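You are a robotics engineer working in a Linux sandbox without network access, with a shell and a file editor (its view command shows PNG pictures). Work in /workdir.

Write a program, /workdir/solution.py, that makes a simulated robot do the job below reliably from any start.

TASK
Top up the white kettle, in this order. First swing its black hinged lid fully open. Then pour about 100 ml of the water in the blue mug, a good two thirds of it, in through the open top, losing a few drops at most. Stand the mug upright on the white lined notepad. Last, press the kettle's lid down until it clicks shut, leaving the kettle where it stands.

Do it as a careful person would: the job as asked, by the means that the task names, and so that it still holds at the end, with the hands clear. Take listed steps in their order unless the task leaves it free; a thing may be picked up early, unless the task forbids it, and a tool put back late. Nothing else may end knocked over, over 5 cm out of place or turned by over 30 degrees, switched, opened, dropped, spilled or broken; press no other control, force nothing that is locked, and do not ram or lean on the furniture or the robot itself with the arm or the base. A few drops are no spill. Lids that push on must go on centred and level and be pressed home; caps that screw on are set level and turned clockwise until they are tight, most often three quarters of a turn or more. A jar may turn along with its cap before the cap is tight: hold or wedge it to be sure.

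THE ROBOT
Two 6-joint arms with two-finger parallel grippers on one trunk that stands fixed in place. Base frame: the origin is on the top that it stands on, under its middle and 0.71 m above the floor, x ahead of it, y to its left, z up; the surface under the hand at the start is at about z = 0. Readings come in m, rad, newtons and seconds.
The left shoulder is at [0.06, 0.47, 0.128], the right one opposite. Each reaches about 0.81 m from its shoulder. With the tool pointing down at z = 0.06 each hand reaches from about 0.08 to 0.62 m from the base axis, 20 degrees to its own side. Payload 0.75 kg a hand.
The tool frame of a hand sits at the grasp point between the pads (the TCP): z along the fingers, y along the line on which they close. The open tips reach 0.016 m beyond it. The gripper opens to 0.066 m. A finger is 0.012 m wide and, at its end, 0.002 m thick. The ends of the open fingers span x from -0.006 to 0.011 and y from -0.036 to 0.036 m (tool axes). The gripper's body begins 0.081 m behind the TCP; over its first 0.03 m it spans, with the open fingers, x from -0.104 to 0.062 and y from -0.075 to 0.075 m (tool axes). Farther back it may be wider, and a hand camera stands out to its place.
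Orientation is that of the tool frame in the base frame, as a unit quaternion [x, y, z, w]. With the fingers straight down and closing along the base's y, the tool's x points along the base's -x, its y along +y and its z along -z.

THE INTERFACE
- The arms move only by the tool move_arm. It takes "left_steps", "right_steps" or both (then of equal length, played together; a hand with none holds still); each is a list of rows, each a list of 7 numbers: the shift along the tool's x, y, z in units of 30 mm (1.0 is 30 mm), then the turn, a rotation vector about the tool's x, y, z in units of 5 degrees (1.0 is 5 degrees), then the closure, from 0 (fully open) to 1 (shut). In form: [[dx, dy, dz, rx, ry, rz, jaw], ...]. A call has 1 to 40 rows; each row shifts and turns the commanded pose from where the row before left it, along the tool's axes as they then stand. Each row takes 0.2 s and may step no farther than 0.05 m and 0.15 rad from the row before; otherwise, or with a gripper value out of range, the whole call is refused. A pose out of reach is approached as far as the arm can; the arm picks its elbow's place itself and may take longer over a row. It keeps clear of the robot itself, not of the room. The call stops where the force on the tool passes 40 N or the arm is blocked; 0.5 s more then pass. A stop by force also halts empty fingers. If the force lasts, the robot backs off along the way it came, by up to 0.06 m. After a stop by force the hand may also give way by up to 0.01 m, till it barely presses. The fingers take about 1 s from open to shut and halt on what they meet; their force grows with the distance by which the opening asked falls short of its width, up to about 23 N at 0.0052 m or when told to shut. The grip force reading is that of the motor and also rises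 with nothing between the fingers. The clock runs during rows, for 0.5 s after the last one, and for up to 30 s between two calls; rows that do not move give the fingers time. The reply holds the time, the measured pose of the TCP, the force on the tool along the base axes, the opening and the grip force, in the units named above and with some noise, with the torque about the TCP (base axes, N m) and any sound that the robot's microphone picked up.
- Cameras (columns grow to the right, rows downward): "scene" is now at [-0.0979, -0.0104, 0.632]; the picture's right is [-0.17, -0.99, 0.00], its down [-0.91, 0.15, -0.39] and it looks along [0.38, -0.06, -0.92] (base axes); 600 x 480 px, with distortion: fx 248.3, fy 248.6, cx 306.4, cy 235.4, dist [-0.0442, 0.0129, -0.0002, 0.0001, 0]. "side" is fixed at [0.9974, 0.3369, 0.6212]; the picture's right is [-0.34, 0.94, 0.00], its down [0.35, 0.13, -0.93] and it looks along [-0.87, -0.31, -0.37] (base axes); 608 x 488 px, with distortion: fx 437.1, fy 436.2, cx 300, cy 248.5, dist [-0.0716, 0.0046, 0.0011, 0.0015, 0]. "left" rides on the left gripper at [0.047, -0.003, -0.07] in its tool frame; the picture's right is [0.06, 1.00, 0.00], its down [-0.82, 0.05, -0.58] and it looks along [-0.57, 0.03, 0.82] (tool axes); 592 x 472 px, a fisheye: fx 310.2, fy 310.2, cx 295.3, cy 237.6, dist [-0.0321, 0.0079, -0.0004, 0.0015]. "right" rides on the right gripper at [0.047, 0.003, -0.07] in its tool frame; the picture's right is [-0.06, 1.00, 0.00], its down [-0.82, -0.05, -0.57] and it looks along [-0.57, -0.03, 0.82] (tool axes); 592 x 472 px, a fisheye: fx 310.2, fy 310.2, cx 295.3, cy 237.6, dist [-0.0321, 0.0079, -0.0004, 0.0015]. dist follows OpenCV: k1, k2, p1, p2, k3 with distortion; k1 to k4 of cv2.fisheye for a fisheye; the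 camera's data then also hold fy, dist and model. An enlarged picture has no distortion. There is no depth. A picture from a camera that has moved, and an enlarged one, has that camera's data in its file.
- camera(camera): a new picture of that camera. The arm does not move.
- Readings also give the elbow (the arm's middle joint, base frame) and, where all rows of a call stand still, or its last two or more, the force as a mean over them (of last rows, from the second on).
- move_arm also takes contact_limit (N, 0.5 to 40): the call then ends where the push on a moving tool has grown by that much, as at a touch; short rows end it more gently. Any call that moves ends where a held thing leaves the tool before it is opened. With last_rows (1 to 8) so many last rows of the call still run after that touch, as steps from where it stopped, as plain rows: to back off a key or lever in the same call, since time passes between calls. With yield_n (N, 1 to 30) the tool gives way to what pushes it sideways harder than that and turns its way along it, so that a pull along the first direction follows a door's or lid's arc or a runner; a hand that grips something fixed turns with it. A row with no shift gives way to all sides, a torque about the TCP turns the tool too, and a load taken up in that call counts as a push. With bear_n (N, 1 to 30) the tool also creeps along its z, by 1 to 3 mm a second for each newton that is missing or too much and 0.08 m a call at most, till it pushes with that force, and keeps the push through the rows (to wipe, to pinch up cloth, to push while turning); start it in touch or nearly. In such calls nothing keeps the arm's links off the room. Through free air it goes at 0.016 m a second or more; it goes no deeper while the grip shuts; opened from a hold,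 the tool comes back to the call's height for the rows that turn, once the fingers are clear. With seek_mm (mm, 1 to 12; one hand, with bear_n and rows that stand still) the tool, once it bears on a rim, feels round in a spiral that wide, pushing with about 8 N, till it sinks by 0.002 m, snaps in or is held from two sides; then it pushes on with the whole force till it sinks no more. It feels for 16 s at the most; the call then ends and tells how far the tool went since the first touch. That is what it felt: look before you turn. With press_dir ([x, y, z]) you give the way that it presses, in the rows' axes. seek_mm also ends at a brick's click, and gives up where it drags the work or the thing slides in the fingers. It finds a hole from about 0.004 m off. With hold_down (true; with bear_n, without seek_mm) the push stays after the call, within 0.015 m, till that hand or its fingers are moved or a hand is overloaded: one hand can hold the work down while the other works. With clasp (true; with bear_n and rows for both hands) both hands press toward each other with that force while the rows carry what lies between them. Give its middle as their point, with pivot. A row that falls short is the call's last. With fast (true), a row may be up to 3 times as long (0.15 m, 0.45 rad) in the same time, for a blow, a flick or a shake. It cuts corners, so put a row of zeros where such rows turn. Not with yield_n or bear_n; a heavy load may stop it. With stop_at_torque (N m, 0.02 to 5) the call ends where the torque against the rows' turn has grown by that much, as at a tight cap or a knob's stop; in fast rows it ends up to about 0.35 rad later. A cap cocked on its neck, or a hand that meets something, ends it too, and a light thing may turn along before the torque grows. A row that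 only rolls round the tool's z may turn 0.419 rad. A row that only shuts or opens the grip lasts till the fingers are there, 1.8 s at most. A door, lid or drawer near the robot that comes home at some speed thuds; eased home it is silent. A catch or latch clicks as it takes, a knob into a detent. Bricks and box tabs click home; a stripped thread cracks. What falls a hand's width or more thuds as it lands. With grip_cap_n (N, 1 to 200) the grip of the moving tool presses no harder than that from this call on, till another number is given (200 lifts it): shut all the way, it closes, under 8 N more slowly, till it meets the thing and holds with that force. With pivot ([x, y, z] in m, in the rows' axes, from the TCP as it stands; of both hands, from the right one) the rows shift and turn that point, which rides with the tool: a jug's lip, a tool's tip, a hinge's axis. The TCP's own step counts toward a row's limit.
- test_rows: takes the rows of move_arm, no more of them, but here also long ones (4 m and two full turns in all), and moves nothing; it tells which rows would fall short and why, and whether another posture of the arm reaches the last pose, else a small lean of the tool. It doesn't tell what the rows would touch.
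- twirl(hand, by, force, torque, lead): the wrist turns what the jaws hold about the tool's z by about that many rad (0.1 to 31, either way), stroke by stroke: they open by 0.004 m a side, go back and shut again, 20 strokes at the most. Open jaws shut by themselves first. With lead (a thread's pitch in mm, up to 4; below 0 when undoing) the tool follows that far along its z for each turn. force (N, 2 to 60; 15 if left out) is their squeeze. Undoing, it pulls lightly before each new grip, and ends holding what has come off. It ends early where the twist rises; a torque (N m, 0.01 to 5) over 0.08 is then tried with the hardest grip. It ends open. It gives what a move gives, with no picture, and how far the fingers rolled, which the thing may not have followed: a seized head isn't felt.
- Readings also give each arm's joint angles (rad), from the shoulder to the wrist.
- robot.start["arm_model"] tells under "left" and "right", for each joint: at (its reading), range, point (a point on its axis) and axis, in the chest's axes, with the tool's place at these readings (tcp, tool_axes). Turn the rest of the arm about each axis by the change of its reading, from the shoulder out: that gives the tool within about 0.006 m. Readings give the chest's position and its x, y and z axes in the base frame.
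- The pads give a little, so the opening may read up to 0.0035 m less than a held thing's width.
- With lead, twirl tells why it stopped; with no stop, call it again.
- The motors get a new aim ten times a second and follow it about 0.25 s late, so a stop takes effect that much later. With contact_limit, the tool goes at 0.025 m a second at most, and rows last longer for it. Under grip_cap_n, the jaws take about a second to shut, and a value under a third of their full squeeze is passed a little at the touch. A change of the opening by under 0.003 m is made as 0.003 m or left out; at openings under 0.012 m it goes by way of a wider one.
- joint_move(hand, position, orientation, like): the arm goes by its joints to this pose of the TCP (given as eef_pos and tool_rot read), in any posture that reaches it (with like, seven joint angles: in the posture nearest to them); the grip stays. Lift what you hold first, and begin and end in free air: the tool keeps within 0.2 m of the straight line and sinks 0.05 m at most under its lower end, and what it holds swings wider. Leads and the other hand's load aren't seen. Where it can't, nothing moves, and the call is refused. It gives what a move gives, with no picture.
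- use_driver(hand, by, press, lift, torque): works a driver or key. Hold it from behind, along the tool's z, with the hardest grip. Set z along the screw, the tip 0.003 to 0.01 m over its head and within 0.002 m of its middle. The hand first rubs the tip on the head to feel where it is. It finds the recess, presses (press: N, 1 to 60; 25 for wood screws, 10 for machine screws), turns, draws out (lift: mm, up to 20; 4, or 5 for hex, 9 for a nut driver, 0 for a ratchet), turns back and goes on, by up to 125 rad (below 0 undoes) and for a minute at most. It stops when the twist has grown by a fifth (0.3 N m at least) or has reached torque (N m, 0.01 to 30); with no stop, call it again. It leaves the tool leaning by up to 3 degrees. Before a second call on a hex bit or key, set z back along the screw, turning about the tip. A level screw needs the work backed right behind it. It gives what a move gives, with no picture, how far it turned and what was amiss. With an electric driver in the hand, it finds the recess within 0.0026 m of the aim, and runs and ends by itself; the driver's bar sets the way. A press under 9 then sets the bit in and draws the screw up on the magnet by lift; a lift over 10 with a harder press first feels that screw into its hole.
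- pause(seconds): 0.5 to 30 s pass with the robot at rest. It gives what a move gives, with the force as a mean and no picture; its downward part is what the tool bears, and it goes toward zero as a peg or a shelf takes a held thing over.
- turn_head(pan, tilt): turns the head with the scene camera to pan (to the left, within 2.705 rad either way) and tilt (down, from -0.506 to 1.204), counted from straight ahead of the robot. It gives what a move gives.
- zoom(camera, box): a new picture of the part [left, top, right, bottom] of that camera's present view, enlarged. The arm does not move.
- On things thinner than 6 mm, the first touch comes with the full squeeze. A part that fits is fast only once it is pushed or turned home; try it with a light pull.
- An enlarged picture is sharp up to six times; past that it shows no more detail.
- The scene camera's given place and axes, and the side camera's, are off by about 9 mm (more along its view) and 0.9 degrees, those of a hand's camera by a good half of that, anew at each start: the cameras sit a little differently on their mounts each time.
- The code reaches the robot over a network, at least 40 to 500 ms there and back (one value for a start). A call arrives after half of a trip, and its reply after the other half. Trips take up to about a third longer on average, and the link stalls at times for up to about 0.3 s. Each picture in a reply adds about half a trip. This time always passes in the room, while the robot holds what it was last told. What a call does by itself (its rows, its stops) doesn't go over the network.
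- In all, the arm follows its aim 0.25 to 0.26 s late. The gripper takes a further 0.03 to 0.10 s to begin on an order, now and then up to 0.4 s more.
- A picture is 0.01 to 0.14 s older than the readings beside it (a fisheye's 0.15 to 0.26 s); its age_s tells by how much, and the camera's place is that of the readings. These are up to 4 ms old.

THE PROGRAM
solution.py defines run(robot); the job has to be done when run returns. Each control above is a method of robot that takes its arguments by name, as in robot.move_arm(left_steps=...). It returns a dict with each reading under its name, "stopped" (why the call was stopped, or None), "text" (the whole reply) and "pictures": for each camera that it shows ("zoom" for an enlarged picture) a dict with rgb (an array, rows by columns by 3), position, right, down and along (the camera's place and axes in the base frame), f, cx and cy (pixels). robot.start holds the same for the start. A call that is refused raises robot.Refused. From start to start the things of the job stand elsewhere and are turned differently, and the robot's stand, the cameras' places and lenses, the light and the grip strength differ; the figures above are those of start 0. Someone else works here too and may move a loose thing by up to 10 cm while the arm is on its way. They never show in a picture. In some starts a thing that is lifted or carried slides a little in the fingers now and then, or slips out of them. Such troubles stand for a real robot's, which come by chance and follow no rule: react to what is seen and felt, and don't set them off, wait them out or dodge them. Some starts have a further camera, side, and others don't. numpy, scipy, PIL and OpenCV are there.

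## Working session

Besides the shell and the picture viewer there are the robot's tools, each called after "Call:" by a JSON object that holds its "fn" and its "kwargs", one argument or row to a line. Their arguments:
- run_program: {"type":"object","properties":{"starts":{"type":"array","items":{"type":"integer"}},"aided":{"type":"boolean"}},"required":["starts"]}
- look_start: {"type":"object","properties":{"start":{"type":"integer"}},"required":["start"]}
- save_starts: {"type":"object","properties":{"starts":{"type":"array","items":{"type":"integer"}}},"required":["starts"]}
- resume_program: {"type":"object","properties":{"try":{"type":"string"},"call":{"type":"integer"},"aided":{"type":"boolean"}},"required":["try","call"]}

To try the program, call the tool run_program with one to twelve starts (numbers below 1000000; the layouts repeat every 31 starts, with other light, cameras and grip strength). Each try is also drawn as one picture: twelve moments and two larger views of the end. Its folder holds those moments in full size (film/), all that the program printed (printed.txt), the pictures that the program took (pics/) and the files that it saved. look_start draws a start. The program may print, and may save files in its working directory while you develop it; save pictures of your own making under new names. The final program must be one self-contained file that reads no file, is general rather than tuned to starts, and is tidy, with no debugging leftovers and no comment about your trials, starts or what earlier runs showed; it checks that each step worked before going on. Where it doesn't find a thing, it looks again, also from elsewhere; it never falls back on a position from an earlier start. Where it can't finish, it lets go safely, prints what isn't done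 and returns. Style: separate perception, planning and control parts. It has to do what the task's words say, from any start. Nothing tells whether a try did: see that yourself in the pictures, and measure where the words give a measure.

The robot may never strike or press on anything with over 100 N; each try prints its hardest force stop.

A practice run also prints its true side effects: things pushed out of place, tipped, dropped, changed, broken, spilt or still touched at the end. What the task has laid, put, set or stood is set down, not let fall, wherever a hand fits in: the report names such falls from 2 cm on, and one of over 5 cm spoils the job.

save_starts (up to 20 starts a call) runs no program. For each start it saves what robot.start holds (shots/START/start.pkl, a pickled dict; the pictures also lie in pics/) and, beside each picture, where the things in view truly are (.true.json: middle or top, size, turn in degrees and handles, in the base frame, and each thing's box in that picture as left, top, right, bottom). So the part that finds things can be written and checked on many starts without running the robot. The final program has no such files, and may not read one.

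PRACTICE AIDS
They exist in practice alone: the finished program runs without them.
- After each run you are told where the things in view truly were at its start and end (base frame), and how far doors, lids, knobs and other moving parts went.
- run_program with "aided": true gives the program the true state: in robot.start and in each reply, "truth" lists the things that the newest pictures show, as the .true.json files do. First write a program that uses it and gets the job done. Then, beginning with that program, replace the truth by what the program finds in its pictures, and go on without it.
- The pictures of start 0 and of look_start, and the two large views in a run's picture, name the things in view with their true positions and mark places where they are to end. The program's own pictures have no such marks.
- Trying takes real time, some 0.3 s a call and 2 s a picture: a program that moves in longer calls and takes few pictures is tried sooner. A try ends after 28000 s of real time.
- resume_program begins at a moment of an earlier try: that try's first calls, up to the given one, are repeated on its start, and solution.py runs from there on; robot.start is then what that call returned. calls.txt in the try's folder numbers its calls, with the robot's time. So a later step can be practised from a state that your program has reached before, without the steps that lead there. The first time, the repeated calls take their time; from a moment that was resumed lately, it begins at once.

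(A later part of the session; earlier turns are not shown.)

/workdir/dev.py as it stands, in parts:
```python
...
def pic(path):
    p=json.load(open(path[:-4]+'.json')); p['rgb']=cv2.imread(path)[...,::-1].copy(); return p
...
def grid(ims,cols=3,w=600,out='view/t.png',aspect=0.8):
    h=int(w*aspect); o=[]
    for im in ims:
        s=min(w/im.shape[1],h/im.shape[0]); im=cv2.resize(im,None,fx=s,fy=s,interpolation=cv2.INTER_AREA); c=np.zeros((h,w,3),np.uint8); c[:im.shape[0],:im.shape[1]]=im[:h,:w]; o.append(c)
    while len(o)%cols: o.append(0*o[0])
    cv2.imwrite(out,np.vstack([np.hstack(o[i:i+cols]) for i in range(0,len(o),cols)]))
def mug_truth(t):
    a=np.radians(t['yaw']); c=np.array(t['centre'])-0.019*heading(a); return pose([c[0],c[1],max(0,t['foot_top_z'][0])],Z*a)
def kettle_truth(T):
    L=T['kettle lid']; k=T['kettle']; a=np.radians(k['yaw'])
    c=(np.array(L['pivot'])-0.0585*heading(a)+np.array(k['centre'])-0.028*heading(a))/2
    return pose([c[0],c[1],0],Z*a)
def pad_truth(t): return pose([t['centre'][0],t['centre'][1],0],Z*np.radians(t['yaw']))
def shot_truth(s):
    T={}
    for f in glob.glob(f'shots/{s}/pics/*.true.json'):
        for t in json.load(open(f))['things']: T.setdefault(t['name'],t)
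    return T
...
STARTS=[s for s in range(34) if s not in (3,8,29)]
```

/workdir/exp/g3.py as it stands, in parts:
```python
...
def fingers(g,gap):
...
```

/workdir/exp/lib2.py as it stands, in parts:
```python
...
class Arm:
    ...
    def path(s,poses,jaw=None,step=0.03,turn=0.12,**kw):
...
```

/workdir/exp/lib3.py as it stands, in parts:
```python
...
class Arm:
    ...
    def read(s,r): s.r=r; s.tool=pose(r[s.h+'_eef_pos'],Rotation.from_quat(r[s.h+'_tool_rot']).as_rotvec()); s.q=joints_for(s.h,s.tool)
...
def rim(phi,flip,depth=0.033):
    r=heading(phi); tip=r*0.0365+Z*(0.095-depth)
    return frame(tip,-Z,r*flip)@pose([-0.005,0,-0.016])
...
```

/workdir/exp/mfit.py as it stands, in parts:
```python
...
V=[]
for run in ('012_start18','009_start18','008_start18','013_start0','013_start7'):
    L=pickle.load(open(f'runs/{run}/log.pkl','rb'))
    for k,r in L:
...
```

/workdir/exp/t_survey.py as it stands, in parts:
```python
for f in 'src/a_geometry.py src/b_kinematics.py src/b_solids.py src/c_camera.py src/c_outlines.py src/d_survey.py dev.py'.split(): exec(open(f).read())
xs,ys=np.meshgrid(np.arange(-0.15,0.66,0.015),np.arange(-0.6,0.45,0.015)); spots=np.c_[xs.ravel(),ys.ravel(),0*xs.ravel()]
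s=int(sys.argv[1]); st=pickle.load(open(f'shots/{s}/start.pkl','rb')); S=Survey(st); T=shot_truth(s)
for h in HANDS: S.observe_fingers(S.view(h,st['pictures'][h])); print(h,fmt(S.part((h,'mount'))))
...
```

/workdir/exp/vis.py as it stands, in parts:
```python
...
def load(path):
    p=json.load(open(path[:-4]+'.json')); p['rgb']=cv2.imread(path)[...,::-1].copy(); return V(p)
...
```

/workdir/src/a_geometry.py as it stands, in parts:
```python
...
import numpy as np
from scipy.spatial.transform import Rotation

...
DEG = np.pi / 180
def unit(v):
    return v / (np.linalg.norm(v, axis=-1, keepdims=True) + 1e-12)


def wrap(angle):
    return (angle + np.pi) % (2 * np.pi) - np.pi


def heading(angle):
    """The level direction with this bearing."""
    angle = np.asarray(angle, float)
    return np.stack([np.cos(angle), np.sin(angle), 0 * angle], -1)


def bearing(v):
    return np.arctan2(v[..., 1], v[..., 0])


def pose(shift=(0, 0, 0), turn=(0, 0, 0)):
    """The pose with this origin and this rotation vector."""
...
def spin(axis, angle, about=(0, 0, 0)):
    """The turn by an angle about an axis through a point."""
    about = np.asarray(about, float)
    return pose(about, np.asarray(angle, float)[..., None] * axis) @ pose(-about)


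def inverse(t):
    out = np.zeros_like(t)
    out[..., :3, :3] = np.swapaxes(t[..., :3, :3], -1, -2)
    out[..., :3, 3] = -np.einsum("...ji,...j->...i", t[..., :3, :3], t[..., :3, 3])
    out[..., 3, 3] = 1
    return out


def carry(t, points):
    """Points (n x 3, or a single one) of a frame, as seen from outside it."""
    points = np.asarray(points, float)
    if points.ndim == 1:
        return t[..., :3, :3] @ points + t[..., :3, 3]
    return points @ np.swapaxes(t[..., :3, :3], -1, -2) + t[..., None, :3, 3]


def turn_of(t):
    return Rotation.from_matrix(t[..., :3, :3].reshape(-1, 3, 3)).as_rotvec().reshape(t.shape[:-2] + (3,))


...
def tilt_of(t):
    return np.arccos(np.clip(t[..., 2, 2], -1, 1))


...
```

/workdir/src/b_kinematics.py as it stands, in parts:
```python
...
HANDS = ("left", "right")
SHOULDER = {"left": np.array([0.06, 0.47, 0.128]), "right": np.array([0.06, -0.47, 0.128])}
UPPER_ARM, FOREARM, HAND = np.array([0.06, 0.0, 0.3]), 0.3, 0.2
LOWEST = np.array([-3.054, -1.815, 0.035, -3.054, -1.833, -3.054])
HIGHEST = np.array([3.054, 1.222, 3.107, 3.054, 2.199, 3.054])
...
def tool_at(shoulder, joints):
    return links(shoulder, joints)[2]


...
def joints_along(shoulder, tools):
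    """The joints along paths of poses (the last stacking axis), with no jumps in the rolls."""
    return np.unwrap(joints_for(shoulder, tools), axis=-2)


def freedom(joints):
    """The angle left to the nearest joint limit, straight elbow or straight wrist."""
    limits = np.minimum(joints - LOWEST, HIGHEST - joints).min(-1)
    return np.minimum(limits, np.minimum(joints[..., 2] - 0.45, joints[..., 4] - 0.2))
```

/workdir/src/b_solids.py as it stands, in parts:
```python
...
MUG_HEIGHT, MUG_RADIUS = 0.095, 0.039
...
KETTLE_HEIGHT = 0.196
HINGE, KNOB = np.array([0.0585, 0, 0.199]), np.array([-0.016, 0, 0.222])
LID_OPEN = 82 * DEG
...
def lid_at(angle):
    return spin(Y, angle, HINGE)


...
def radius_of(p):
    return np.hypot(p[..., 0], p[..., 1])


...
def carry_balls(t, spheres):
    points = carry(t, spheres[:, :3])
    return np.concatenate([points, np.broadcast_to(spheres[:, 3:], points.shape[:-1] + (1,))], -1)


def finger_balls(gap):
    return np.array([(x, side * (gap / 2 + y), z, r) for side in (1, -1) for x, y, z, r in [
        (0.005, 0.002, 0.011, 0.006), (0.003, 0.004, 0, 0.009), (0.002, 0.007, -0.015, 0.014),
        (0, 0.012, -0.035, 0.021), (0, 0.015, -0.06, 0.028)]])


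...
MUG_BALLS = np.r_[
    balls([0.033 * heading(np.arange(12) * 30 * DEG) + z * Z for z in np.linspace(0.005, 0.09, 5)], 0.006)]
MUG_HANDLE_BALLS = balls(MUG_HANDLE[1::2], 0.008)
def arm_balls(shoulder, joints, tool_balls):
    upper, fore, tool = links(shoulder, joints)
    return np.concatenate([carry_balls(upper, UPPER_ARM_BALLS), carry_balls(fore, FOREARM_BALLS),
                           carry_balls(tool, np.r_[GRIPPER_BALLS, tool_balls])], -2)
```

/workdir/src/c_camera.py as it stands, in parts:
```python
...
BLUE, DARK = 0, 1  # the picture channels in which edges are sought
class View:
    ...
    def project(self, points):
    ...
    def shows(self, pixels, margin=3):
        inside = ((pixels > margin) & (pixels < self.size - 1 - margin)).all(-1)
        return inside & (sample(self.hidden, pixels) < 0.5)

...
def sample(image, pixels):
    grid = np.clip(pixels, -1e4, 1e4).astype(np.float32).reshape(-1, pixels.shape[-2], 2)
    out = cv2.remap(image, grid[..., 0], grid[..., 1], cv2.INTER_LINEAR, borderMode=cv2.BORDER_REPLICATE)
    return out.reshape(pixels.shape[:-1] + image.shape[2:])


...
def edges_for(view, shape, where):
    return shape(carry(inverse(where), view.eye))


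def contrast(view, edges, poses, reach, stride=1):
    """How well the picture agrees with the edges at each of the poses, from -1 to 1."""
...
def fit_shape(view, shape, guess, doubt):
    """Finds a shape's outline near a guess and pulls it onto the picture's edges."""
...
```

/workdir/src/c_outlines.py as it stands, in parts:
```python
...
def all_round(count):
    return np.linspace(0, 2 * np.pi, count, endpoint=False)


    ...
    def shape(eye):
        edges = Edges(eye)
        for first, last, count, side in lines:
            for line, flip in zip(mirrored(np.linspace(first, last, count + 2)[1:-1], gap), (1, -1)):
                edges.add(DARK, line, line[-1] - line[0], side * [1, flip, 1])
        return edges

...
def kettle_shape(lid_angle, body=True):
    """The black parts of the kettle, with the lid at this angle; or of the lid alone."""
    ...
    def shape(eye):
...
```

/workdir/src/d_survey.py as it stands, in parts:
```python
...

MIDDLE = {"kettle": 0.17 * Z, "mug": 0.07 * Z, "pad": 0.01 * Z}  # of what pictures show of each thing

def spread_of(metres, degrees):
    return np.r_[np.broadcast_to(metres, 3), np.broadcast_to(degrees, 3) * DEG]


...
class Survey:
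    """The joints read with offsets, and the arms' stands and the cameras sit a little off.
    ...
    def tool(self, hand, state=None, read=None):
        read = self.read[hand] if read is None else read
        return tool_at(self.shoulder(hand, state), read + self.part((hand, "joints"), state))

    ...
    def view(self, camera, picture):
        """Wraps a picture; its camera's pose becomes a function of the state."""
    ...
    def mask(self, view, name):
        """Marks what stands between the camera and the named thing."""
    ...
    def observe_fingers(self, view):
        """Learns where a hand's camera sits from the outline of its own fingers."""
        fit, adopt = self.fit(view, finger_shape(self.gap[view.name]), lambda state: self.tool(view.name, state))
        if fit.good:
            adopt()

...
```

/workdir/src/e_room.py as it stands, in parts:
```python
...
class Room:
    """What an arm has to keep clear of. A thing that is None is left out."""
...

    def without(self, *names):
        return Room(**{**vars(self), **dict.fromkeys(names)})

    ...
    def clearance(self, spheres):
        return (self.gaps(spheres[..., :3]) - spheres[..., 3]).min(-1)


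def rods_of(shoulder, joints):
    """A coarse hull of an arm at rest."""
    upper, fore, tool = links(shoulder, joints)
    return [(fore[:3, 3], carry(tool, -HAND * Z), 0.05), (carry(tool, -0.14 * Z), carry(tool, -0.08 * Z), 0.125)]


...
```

```bash
cd /workdir; cat > exp/t_level0.py <<'E'
for f in 'src/a_geometry.py src/b_kinematics.py src/b_solids.py src/c_camera.py src/c_outlines.py src/d_survey.py dev.py'.split(): exec(open(f).read())
def unwrap(v,M):
    z=np.arange(0.002,0.085,0.00025); near=bearing(carry(inverse(M),v.eye)); b=near+np.pi+np.linspace(-2.2,2.2,220)
    P=heading(b)[None]*(0.0332+0.022*z)[:,None,None]+z[:,None,None]*Z
    eye=carry(inverse(M),v.eye); hit=P+(eye-P)*((0.095-P[...,2:])/(eye[2]-P[...,2:]))
    px=v.project(carry(M,P.reshape(-1,3)).reshape(P.shape)); ok=v.shows(px)&(radius_of(hit)<0.0335)
    im=sample(v.rgb.astype(np.float32),px); return im,ok
out=[]
def add(v,M,tag):
    im,ok=unwrap(v,M); g=im.mean(2); m=np.median(g[ok]); a=np.clip(im/m*110,0,255)*ok[...,None]
    c=(im[...,2]-im[...,0])/(g+5); c=np.clip(128+(c-np.median(c[ok]))*800,0,255)*ok
    o=np.hstack([a[...,::-1],np.repeat(c[...,None],3,2)]).astype(np.uint8)[::-1].copy(); cv2.putText(o,tag,(5,20),0,0.6,(0,255,0),1); out.append(o)
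for s,run,idx in ((0,'013_start0',(72,75,83,85)),(7,'013_start7',(72,75,83,85)),(18,'012_start18',(24,26,32,68,72,87))):
    st=pickle.load(open(f'shots/{s}/start.pkl','rb')); S=Survey(st); S.observe_fingers(S.view('right',st['pictures']['right']))
    L=pickle.load(open(f'runs/{run}/log.pkl','rb'))
    files=sorted(glob.glob(f'runs/{run}/pics/*_right.png'))
    files=files[1:5] if s!=18 else [f'runs/{run}/pics/{i:03d}_right.png' for i in idx]
    for j,f in enumerate(files):
        p=pic(f); v=S.view('right',p); held=j>=2 and not(s==18 and j==5); S.gap['right']=0.004 if held else 0.04
        T=S.tool('right'); best=None
        for flip in (1,-1):
          for back in ([0] if held else [0.07,0.035]):
            for yaw in np.arange(0,360,45):
                c=carry(T,[0.005,flip*0.0365,0.016+back+0.062]); M=pose(c)@T@pose(-0*Z)*1; M=pose(c,turn_of(T@spin(X,np.pi)))@spin(Z,yaw*DEG)
                S.anchors.pop('mug',None); S.mask(v,'mug')
                sc=contrast(v,edges_for(v,mug_shape,M),M,0.004)
                if best is None or sc>best[0]: best=(sc,M)
        F=fit_shape(v,mug_shape,best[1],np.diag(spread_of(0.006,[3,3,20])**2)); print(s,f,round(F.share,2),round(tilt_of(F.pose)/DEG,1))
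        add(v,F.pose,f'{s} {os.path.basename(f)}')
grid(out,4,460,aspect=0.76)
E
python exp/t_level0.py
```

```text
0 runs/013_start0/pics/088_right.png 0.9 1.6
0 runs/013_start0/pics/090_right.png 0.92 1.5
0 runs/013_start0/pics/094_right.png 0.91 1.5
0 runs/013_start0/pics/097_right.png 0.91 3.1
7 runs/013_start7/pics/072_right.png 0.64 1.4
7 runs/013_start7/pics/075_right.png 0.97 5.6
7 runs/013_start7/pics/083_right.png 1.0 5.2
7 runs/013_start7/pics/085_right.png 1.0 7.1
18 runs/012_start18/pics/024_right.png 0.18 2.2
18 runs/012_start18/pics/026_right.png 0.97 4.8
18 runs/012_start18/pics/032_right.png 0.94 6.5
18 runs/012_start18/pics/068_right.png 0.91 0.6
18 runs/012_start18/pics/072_right.png 0.94 0.7
18 runs/012_start18/pics/087_right.png 0.92 4.2
```

View /workdir/view/t.png

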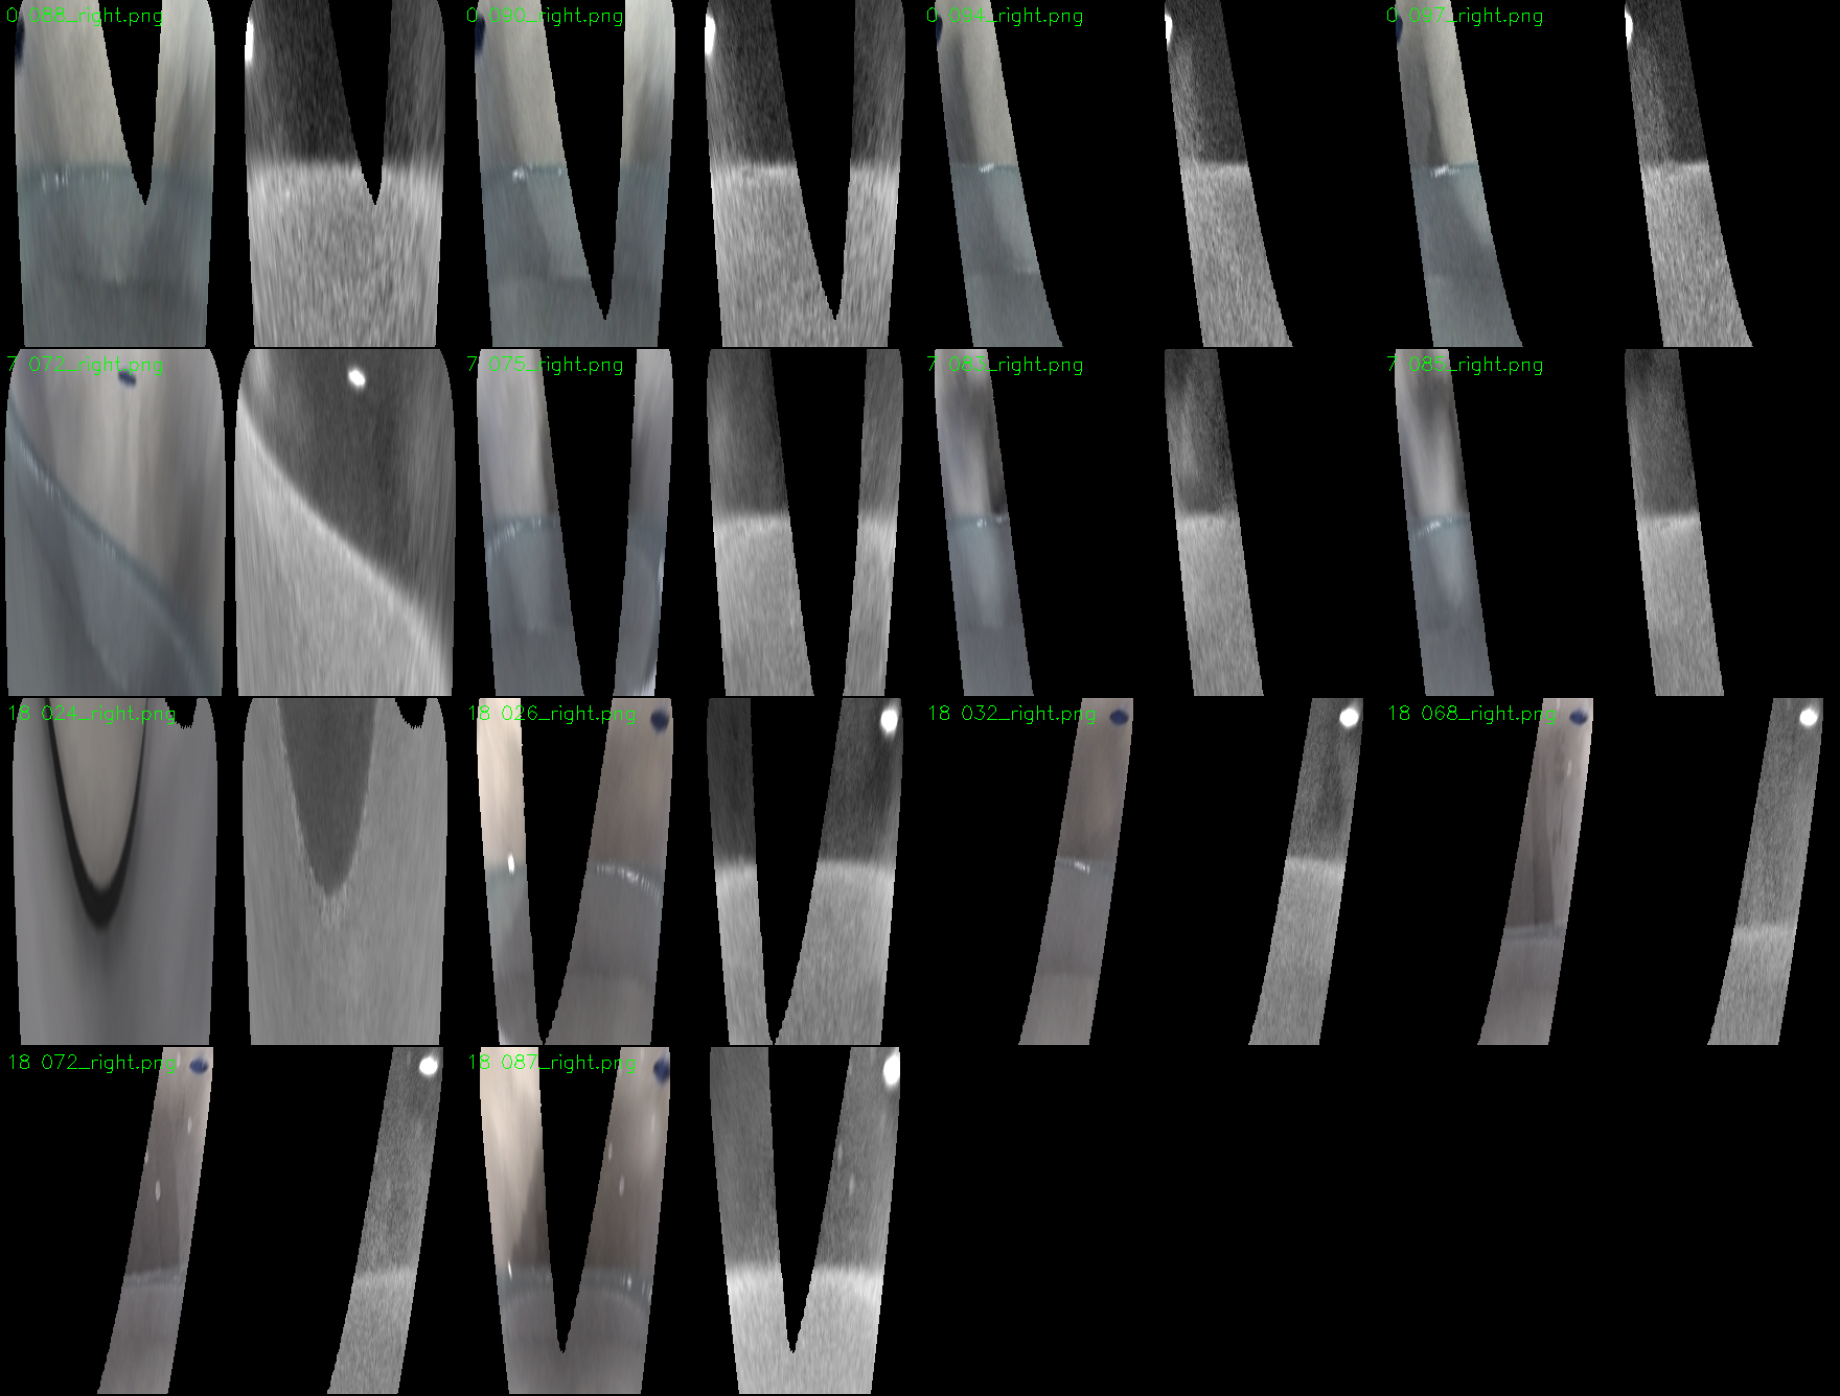

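```bash
cd /workdir; cat > src/d_water.py <<'E'
# =====================================================================================
# Perception: the water in the mug, and the lid's angle
# =====================================================================================

MUG_FLOOR = 0.007


def bore(height):
    """The mug's inner radius."""
    return 0.0328 + 0.022 * height


def water_below(level, tilt=0.0):
    """The ml under a plane that meets the mug's wall at this level on the side that it tilts to."""
    heights = np.linspace(MUG_FLOOR, level, 200)
    radius = bore(heights)
    chord = np.clip((bore(level) - (level - heights) / np.tan(tilt + 1e-9)) / radius, -1, 1)
    return 1e6 * (level - MUG_FLOOR) * np.mean(radius**2 * (np.arccos(chord) - chord * np.sqrt(1 - chord**2)))


def tilt_holding(ml):
    """The tilt at which the mug holds just this much."""
    tilts = np.linspace(88, 20, 69) * DEG
    return np.interp(ml, [water_below(MUG_HEIGHT, tilt) for tilt in tilts], tilts)


def water_seen(view, mug):
    """The ml in a nearly upright mug, or None. Its inner wall looks bluer under the waterline."""
    eye, up = carry(inverse(mug), view.eye), mug[2, :3]
    out = heading(bearing(eye) + np.pi + np.linspace(-1.2, 1.2, 90))
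    levels = np.arange(MUG_FLOOR, 0.072, 0.00025)[:, None]
    heights = levels - bore(levels) * (out @ up) / up[2]
    wall = bore(heights)[..., None] * out + heights[..., None] * Z
    pixels = view.project(carry(mug, wall))
    through = wall + (eye - wall) * ((MUG_HEIGHT - heights) / (eye[2] - heights))[..., None]
    shown = view.shows(pixels) & (radius_of(through) < 0.033)
    blue, reach = uniform_filter1d(sample(view.channels[BLUE], pixels), 8, axis=0), 6
    both = shown[: -2 * reach] & shown[2 * reach:]
    steps = (np.clip(blue[: -2 * reach] - blue[2 * reach:], -1, 1) * both).sum(1) / (both.sum(1) + 3)
    best = np.argmax(steps)
    if steps[best] < 0.08:
        return None
    weights = np.maximum(steps - 0.6 * steps[best], 0) * (np.abs(np.arange(len(steps)) - best) < 2 * reach)
    return water_below(np.average(levels[reach:-reach, 0], weights=weights))


def lid_angle_seen(view, kettle):
    angles = np.arange(0, 88, 2) * DEG
    shapes = [edges_for(view, kettle_shape(angle, body=False), kettle) for angle in angles]
    return angles[np.argmax([contrast(view, edges, kettle, 0.002) * np.sqrt(len(edges.point)) for edges in shapes])]


E
cat > src/f_plans.py <<'E'
# =====================================================================================
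# Planning: where to look from, how to swing the lid, and how to hold, tip and stand the mug
# =====================================================================================

PLUMB = spin(Y, np.pi)  # turns a frame's z downward
AJAR = 0.04  # the fingers' gap on the way to a grip
KNOB_CONTACT = np.array([0.0045, 0, 0.009])  # where the pads meet the knob, in the tool's frame
STAND_OFF = 0.07
LIFT = 0.11
LOOK_AXIS = unit(np.array([0, -0.3, 1]))  # a hand camera's line of sight that passes over its fingers


def backed_off(tool, way=STAND_OFF):
    return tool @ pose(-np.asarray(way)[..., None] * Z)


def merit(value, least, ample):
    """1 for an ample margin, falling to 0 at the least one; under that, minus infinity."""
    return np.where(value >= least, np.sqrt(np.clip((value - least) / (ample - least), 0, 1)), -np.inf)


def combinations(*choices):
    return [grid.ravel() for grid in np.meshgrid(*choices, indexing="ij")]


def path_merit(shoulder, tools, room, fingers, finger_room=None, least=0.012, ample=0.03):
    """Rates paths of tool poses (paths by steps) for the joints' freedom and the arm's clearance."""
    joints = joints_along(shoulder, tools)
    score = merit(freedom(joints).min(-1), 0.03, 0.3)
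    able = np.isfinite(score)
    score[able] += merit(room.clearance(arm_balls(shoulder, joints[able], fingers[:0])).min(-1), least, ample)
    score[able] += 0.3 * merit((finger_room or room).clearance(carry_balls(tools[able], fingers)).min(-1), 0.002, 0.012)
    return score


def vantage(shoulder, mount, target, posture, room, shun=()):
    """Joints near a posture from which the hand's camera has a good view of a point, or None.

    shun lists postures whose wrist is to be unlike this one's."""
    rng = np.random.default_rng(len(shun))
    joints = posture + rng.normal(size=(40000, 6)) * [0.25, 0.3, 0.35, 0.6, 0.5, 1.2]
    joints = joints[freedom(joints) > 0.1]
    cameras = tool_at(shoulder, joints) @ mount
    local = carry(inverse(cameras), target)
    away = np.linalg.norm(local, axis=1)
    good = (away > 0.19) & (away < 0.3) & (unit(local) @ LOOK_AXIS > 0.97) & (cameras[:, 2, 3] - target[2] > 0.6 * away)
    joints = joints[good]
    joints = joints[room.clearance(arm_balls(shoulder, joints, finger_balls(OPEN))) > 0.05]
    if not len(joints):
        return None
    cost = np.linalg.norm((joints - posture) * [1, 1, 1, 0.7, 0.7, 0.3], axis=1)
    for other in shun:
        cost -= 1.5 * np.minimum(np.linalg.norm((joints - other)[:, 3:] * [1, 1, 0.5], axis=1), 1.0)
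    return joints[np.argmin(cost)]


class Swing:
    """A way to hold the lid's knob: a bearing round it, and the tool's lean with the lid shut and open."""

    def __init__(self, turn, shut_lean, open_lean):
        self.turn, self.shut_lean, self.open_lean = turn, shut_lean, open_lean

    def tool(self, kettle, angle):
        lean = self.shut_lean + (self.open_lean - self.shut_lean) * angle / LID_OPEN
        return kettle @ lid_at(angle) @ pose(KNOB) @ spin(Z, self.turn) @ spin(Y, lean) @ PLUMB @ pose(-KNOB_CONTACT)


def plan_swing(shoulder, room):
    """The best swing of the lid for one arm, with its score."""
    leans = np.arange(-75, 76, 15) * DEG
    choices = np.array(combinations(all_round(24), leans, leans))
    turn, shut, opened = choices = choices[:, np.abs(choices[1] - choices[2]) < 61 * DEG]
    angles = np.array([0, 0, 0.25, 0.5, 0.75, 1, 1]) * LID_OPEN
    tools = backed_off(Swing(*choices[..., None]).tool(room.kettle, angles), np.array([1, 0, 0, 0, 0, 0, 1]) * STAND_OFF)
    score = path_merit(shoulder, tools, room.but(lid=angles), finger_balls(AJAR))
    score -= 0.3 * np.abs(opened - shut) + 0.4 * np.maximum(np.abs(opened), np.abs(shut)) ** 2 + 0.2 * np.abs(np.sin(turn))
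    best = np.argmax(score)
    return score[best], Swing(*choices[:, best])


def rim_grip(side, flip):
    """The tool's pose, in the mug's frame, that pinches its wall from above at this bearing."""
    return spin(Z, side) @ pose([0.0365, 0, MUG_HEIGHT - 0.033]) @ spin(Z, flip * np.pi / 2) @ PLUMB @ pose([-0.005, 0, -0.016])


GRIP_SIDES = np.arange(45, 316, 15) * DEG  # clear of the handle


def held_balls(grip):
    return np.r_[finger_balls(0.004), carry_balls(inverse(grip), np.r_[MUG_BALLS, MUG_HANDLE_BALLS])]


def standing_merit(shoulder, mugs, grips, room):
    """Rates grips for taking or leaving a mug that stands at a pose."""
    tools = pose(np.array([0, 0.04, LIFT])[:, None] * Z) @ (mugs @ grips)[..., None, :, :]
    room = room.but(mug=None)
    score = path_merit(shoulder, tools.reshape(-1, 3, 4, 4), room, finger_balls(AJAR), room.but(floor=None))
    return score.reshape(tools.shape[:-3])


class Pour:
    """A way to tip the mug: over which bearing of its rim, and toward which bearing of the kettle."""

    def __init__(self, lip, way):
        self.lip, self.way = lip, way

    def mug(self, kettle, tilt):
        """The mug's pose: its lip short of the mouth's middle, its wall just clear of the kettle's rim."""
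        height = np.minimum(0.018 / np.sin(tilt) + 0.046 / np.tan(tilt), MUG_HEIGHT * np.cos(tilt) + 0.018)
        lip = (KETTLE_HEIGHT + height)[..., None] * Z - 0.012 * heading(self.way) - 0.012 * X
        upright = spin(Z, -self.lip) @ pose(-MUG_RADIUS * heading(self.lip) - MUG_HEIGHT * Z)
        return kettle @ pose(lip) @ spin(Z, self.way) @ spin(Y, tilt) @ upright


POUR_TILTS = np.array([44, 55, 66, 78]) * DEG
POUR_WAYS = np.r_[np.arange(50, 131, 10), np.arange(230, 311, 10)] * DEG


def pour_merit(shoulder, grips, lips, room):
    """Rates pours with these grips and lips (both stacks of one length) for each of POUR_WAYS."""
    mugs = Pour(lips[:, None, None], POUR_WAYS[:, None]).mug(room.kettle, POUR_TILTS)
    tools = mugs @ grips[:, None, None]
    room = room.but(mug=None)
    score = path_merit(shoulder, tools.reshape(-1, len(POUR_TILTS), 4, 4), room, finger_balls(0.004)).reshape(tools.shape[:2])
    able = np.isfinite(score)
    score[able] += merit(room.clearance(carry_balls(mugs[able], MUG_BALLS)).min(-1), 0.008, 0.018)
    score[able] += 0.5 * merit(room.clearance(carry_balls(mugs[able], MUG_HANDLE_BALLS)).min(-1), 0.012, 0.03)
    return score + 0.8 * np.cos(bearing(grips[:, :3, 3]) - lips - np.pi)[:, None]


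def plan_pour(shoulder, grips, room):
    """For each grip, the score of its best pour and that pour. The lip lies well away from the fingers."""
    across = np.pi + np.array([-75, -60, -40, -20, 0, 20, 40, 60, 75]) * DEG
    lips = bearing(grips[:, None, :3, 3]) + across
    score = pour_merit(shoulder, np.repeat(grips, len(across), 0), lips.ravel(), room).reshape(len(grips), -1)
    lip, way = np.divmod(np.argmax(score, 1), len(POUR_WAYS))
    return score.max(1), [Pour(lips[k, lip[k]], POUR_WAYS[way[k]]) for k in range(len(grips))]


E
python - <<'E'
p='/workdir/src/e_room.py'; s=open(p).read()
s=s.replace('''    def without(self, *names):
        return Room(**{**vars(self), **dict.fromkeys(names)})''','''    def but(self, **changes):
        return Room(**{**vars(self), **changes})''')
open(p,'w').write(s)
p='/workdir/src/a_geometry.py'; s=open(p).read()
s=s.replace('from scipy.spatial','from scipy.ndimage import uniform_filter1d\nfrom scipy.spatial',1); open(p,'w').write(s)
p='/workdir/src/b_kinematics.py'; s=open(p).read()
s=s.replace('LOWEST =','OPEN = 0.066  # the fingers\' widest gap\nLOWEST =',1); open(p,'w').write(s)
E
cat > load.py <<'E'
import glob as _g
for _f in sorted(_g.glob('/workdir/src/*.py'))+['/workdir/dev.py']: exec(compile(open(_f).read(),_f,'exec'))
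E
cat > exp/t_plan.py <<'E'
exec(open('load.py').read())
print([ (t,round(water_below(0.095,t*DEG))) for t in range(45,85,5)], water_below(0.044))
HOME=np.array([0,-0.335,1.587,0,1.9,0])
for s in [s for s in STARTS if s<31][int(sys.argv[1])::2]:
    T=shot_truth(s); K=kettle_truth(T); M=mug_truth(T['mug']); P=pose(Z*0.01)@pad_truth(T['scribble pad']); o=f'{s:2d} '
    for h,g in (HANDS,HANDS[::-1]):
        room=Room(K,0,M,rods_of(SHOULDER[g],HOME)); t=time.time(); sc,sw=plan_swing(SHOULDER[h],room)
        o+=f'| {h[0]} lid {sc:5.2f} {sw.turn/DEG:3.0f} {sw.shut_lean/DEG:3.0f} {sw.open_lean/DEG:3.0f} ({time.time()-t:.1f}s)'
        grips=rim_grip(*combinations(GRIP_SIDES,[1,-1])); room.lid=LID_OPEN; t=time.time()
        ps,pours=plan_pour(SHOULDER[h],grips,room); st=standing_merit(SHOULDER[h],M,grips,room); b=np.argmax(ps+st if np.isfinite(ps+st).any() else ps)
        o+=f' pour {ps.max():5.2f} pick {st.max():5.2f} both {(ps+st)[b]:5.2f} way {pours[b].way/DEG:3.0f} rel {wrap(pours[b].lip-bearing(grips[b,:3,3])-np.pi)/DEG:3.0f} ({time.time()-t:.1f}s)'
    print(o,flush=True)
E
export OMP_NUM_THREADS=1; (python exp/t_plan.py 0 > /tmp/f0.txt 2>&1 &  python exp/t_plan.py 1 > /tmp/f1.txt 2>&1; wait); cat /tmp/f0.txt /tmp/f1.txt | sort -n
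```

```text
 0 | l lid  2.01 330  15  15 (0.1s) pour  3.28 pick  -inf both  -inf way 270 rel  20 (0.3s)| r lid  -inf   0 -75 -75 (0.0s) pour  3.88 pick  2.30 both  6.18 way  90 rel   0 (0.4s)
[(45, 189), (50, 165), (55, 137), (60, 108), (65, 81), (70, 57), (75, 36), (80, 18)] 128.71260929968108
[(45, 189), (50, 165), (55, 137), (60, 108), (65, 81), (70, 57), (75, 36), (80, 18)] 128.71260929968108
 1 | l lid  1.27  75 -75 -75 (0.0s) pour  3.88 pick  -inf both  -inf way 270 rel   0 (0.3s)| r lid  1.85  30  30  15 (0.0s) pour  -inf pick  2.30 both  -inf way  50 rel -75 (0.1s)
 2 | l lid  1.82  75 -30 -30 (0.1s) pour  3.16 pick  -inf both  -inf way 270 rel  20 (0.2s)| r lid  1.90 195 -30 -15 (0.0s) pour  -inf pick  2.30 both  -inf way  50 rel -75 (0.0s)
 4 | l lid  1.16 270 -75 -75 (0.0s) pour  3.88 pick  -inf both  -inf way  90 rel  -0 (0.4s)| r lid  1.97 315  15  15 (0.1s) pour  3.70 pick  2.30 both  5.95 way 270 rel -40 (0.2s)
 5 | l lid  1.95 180 -30 -15 (0.1s) pour  3.47 pick  -inf both  -inf way 270 rel -40 (0.2s)| r lid  1.83 270 -30 -30 (0.1s) pour  -inf pick  2.30 both  -inf way  50 rel -75 (0.0s)
 6 | l lid  1.73 120  45  45 (0.0s) pour  -inf pick  -inf both  -inf way  50 rel -75 (0.0s)| r lid  -inf   0 -75 -75 (0.0s) pour  -inf pick  2.30 both  -inf way  50 rel -75 (0.1s)
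 7 | l lid  1.95 180 -30 -15 (0.1s) pour  3.21 pick  -inf both  -inf way  90 rel  40 (0.2s)| r lid  -inf   0 -75 -75 (0.0s) pour  3.72 pick  2.30 both  6.02 way  90 rel  40 (0.4s)
 9 | l lid  -inf   0 -75 -75 (0.0s) pour  -inf pick  -inf both  -inf way  50 rel -75 (0.1s)| r lid  1.72 150 -45 -30 (0.0s) pour  -inf pick  2.30 both  -inf way  50 rel -75 (0.0s)
10 | l lid  -inf   0 -75 -75 (0.0s) pour  -inf pick  -inf both  -inf way  50 rel -75 (0.0s)| r lid  2.14 180   0   0 (0.1s) pour  3.73 pick  2.30 both  6.03 way 270 rel -40 (0.4s)
11 | l lid  1.86  60  30  30 (0.0s) pour  -inf pick  -inf both  -inf way  50 rel -75 (0.1s)| r lid  1.17 300 -75 -75 (0.0s) pour  3.88 pick  2.30 both  6.18 way  90 rel  -0 (0.3s)
12 | l lid  1.84  75  30  30 (0.1s) pour  -inf pick  -inf both  -inf way  50 rel -75 (0.2s)| r lid  1.59  90 -45 -45 (0.0s) pour  3.88 pick  2.30 both  6.18 way 270 rel   0 (0.2s)
13 | l lid  1.51 270 -60 -60 (0.0s) pour  3.88 pick  -inf both  -inf way  90 rel   0 (0.2s)| r lid  1.74 300  30  30 (0.0s) pour  3.15 pick  2.30 both  5.45 way 270 rel  20 (0.2s)
14 | l lid  1.94 315  15  15 (0.1s) pour  3.73 pick  -inf both  -inf way 270 rel -40 (0.2s)| r lid  1.72 210 -45 -30 (0.0s) pour  -inf pick  2.30 both  -inf way  50 rel -75 (0.0s)
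15 | l lid  0.73  75  60  75 (0.0s) pour  3.88 pick  2.30 both  6.18 way  90 rel   0 (0.3s)| r lid  1.43  75 -45 -60 (0.0s) pour  -inf pick  2.30 both  -inf way  50 rel -75 (0.0s)
16 | l lid  1.64  45 -45 -45 (0.0s) pour  3.88 pick  -inf both  -inf way 270 rel   0 (0.2s)| r lid  1.74 180 -45 -15 (0.0s) pour  -inf pick  2.30 both  -inf way  50 rel -75 (0.0s)
17 | l lid  1.76 135  45  45 (0.1s) pour  3.19 pick  -inf both  -inf way  90 rel -20 (0.2s)| r lid  1.51  90 -60 -60 (0.0s) pour  -inf pick  2.30 both  -inf way  50 rel -75 (0.0s)
18 | l lid  1.95 180 -30 -15 (0.0s) pour  -inf pick  -inf both  -inf way  50 rel -75 (0.0s)| r lid  1.11 270 -75 -75 (0.0s) pour  3.88 pick  2.30 both  5.84 way  90 rel   0 (0.4s)
19 | l lid  1.68  75 -45 -45 (0.0s) pour  3.88 pick  -inf both  -inf way 270 rel   0 (0.2s)| r lid  1.34  30  60  15 (0.0s) pour  -inf pick  2.30 both  -inf way  50 rel -75 (0.0s)
20 | l lid  1.95 180 -30 -15 (0.1s) pour  -inf pick  -inf both  -inf way  50 rel -75 (0.1s)| r lid  -inf   0 -75 -75 (0.0s) pour  3.24 pick  2.30 both  5.54 way  90 rel  40 (0.2s)
21 | l lid  -inf   0 -75 -75 (0.0s) pour  3.88 pick  -inf both  -inf way  90 rel   0 (0.4s)| r lid  -inf   0 -75 -75 (0.0s) pour  -inf pick  2.30 both  -inf way  50 rel -75 (0.0s)
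22 | l lid  2.01  30  15  15 (0.1s) pour  3.73 pick  -inf both  -inf way  90 rel  40 (0.2s)| r lid  -inf   0 -75 -75 (0.0s) pour  3.88 pick  2.30 both  6.18 way 270 rel   0 (0.4s)
23 | l lid  1.52 270 -45 -45 (0.0s) pour  3.88 pick  -inf both  -inf way  90 rel   0 (0.2s)| r lid  1.86 300  30  30 (0.0s) pour  -inf pick  2.30 both  -inf way  50 rel -75 (0.2s)
24 | l lid  2.11 180 -15 -15 (0.1s) pour  3.73 pick  -inf both  -inf way  90 rel  40 (0.4s)| r lid  -inf   0 -75 -75 (0.0s) pour  2.72 pick  2.30 both  5.02 way 100 rel  40 (0.1s)
25 | l lid  1.86  60  30  30 (0.0s) pour  -inf pick  -inf both  -inf way  50 rel -75 (0.2s)| r lid  1.14 300 -75 -75 (0.0s) pour  3.88 pick  2.30 both  6.18 way  90 rel  -0 (0.2s)
26 | l lid  1.72  60 -45 -45 (0.0s) pour  3.79 pick  -inf both  -inf way 270 rel  20 (0.2s)| r lid  1.55 165 -45 -15 (0.0s) pour  -inf pick  2.30 both  -inf way  50 rel -75 (0.0s)
27 | l lid  1.81 210  45  45 (0.1s) pour  2.51 pick  -inf both  -inf way 260 rel -40 (0.2s)| r lid  1.93 210 -30 -30 (0.1s) pour  3.73 pick  2.30 both  6.03 way  90 rel  40 (0.2s)
28 | l lid  2.01 210  15  15 (0.1s) pour  3.73 pick  -inf both  -inf way 270 rel -40 (0.2s)| r lid  1.73 120  45  45 (0.0s) pour  -inf pick  2.30 both  -inf way  50 rel -75 (0.0s)
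30 | l lid  1.95 180 -30 -15 (0.1s) pour  3.37 pick  -inf both  -inf way 270 rel -40 (0.1s)| r lid  1.76 135  45  45 (0.1s) pour  2.60 pick  2.30 both  4.90 way 100 rel  40 (0.2s)
```

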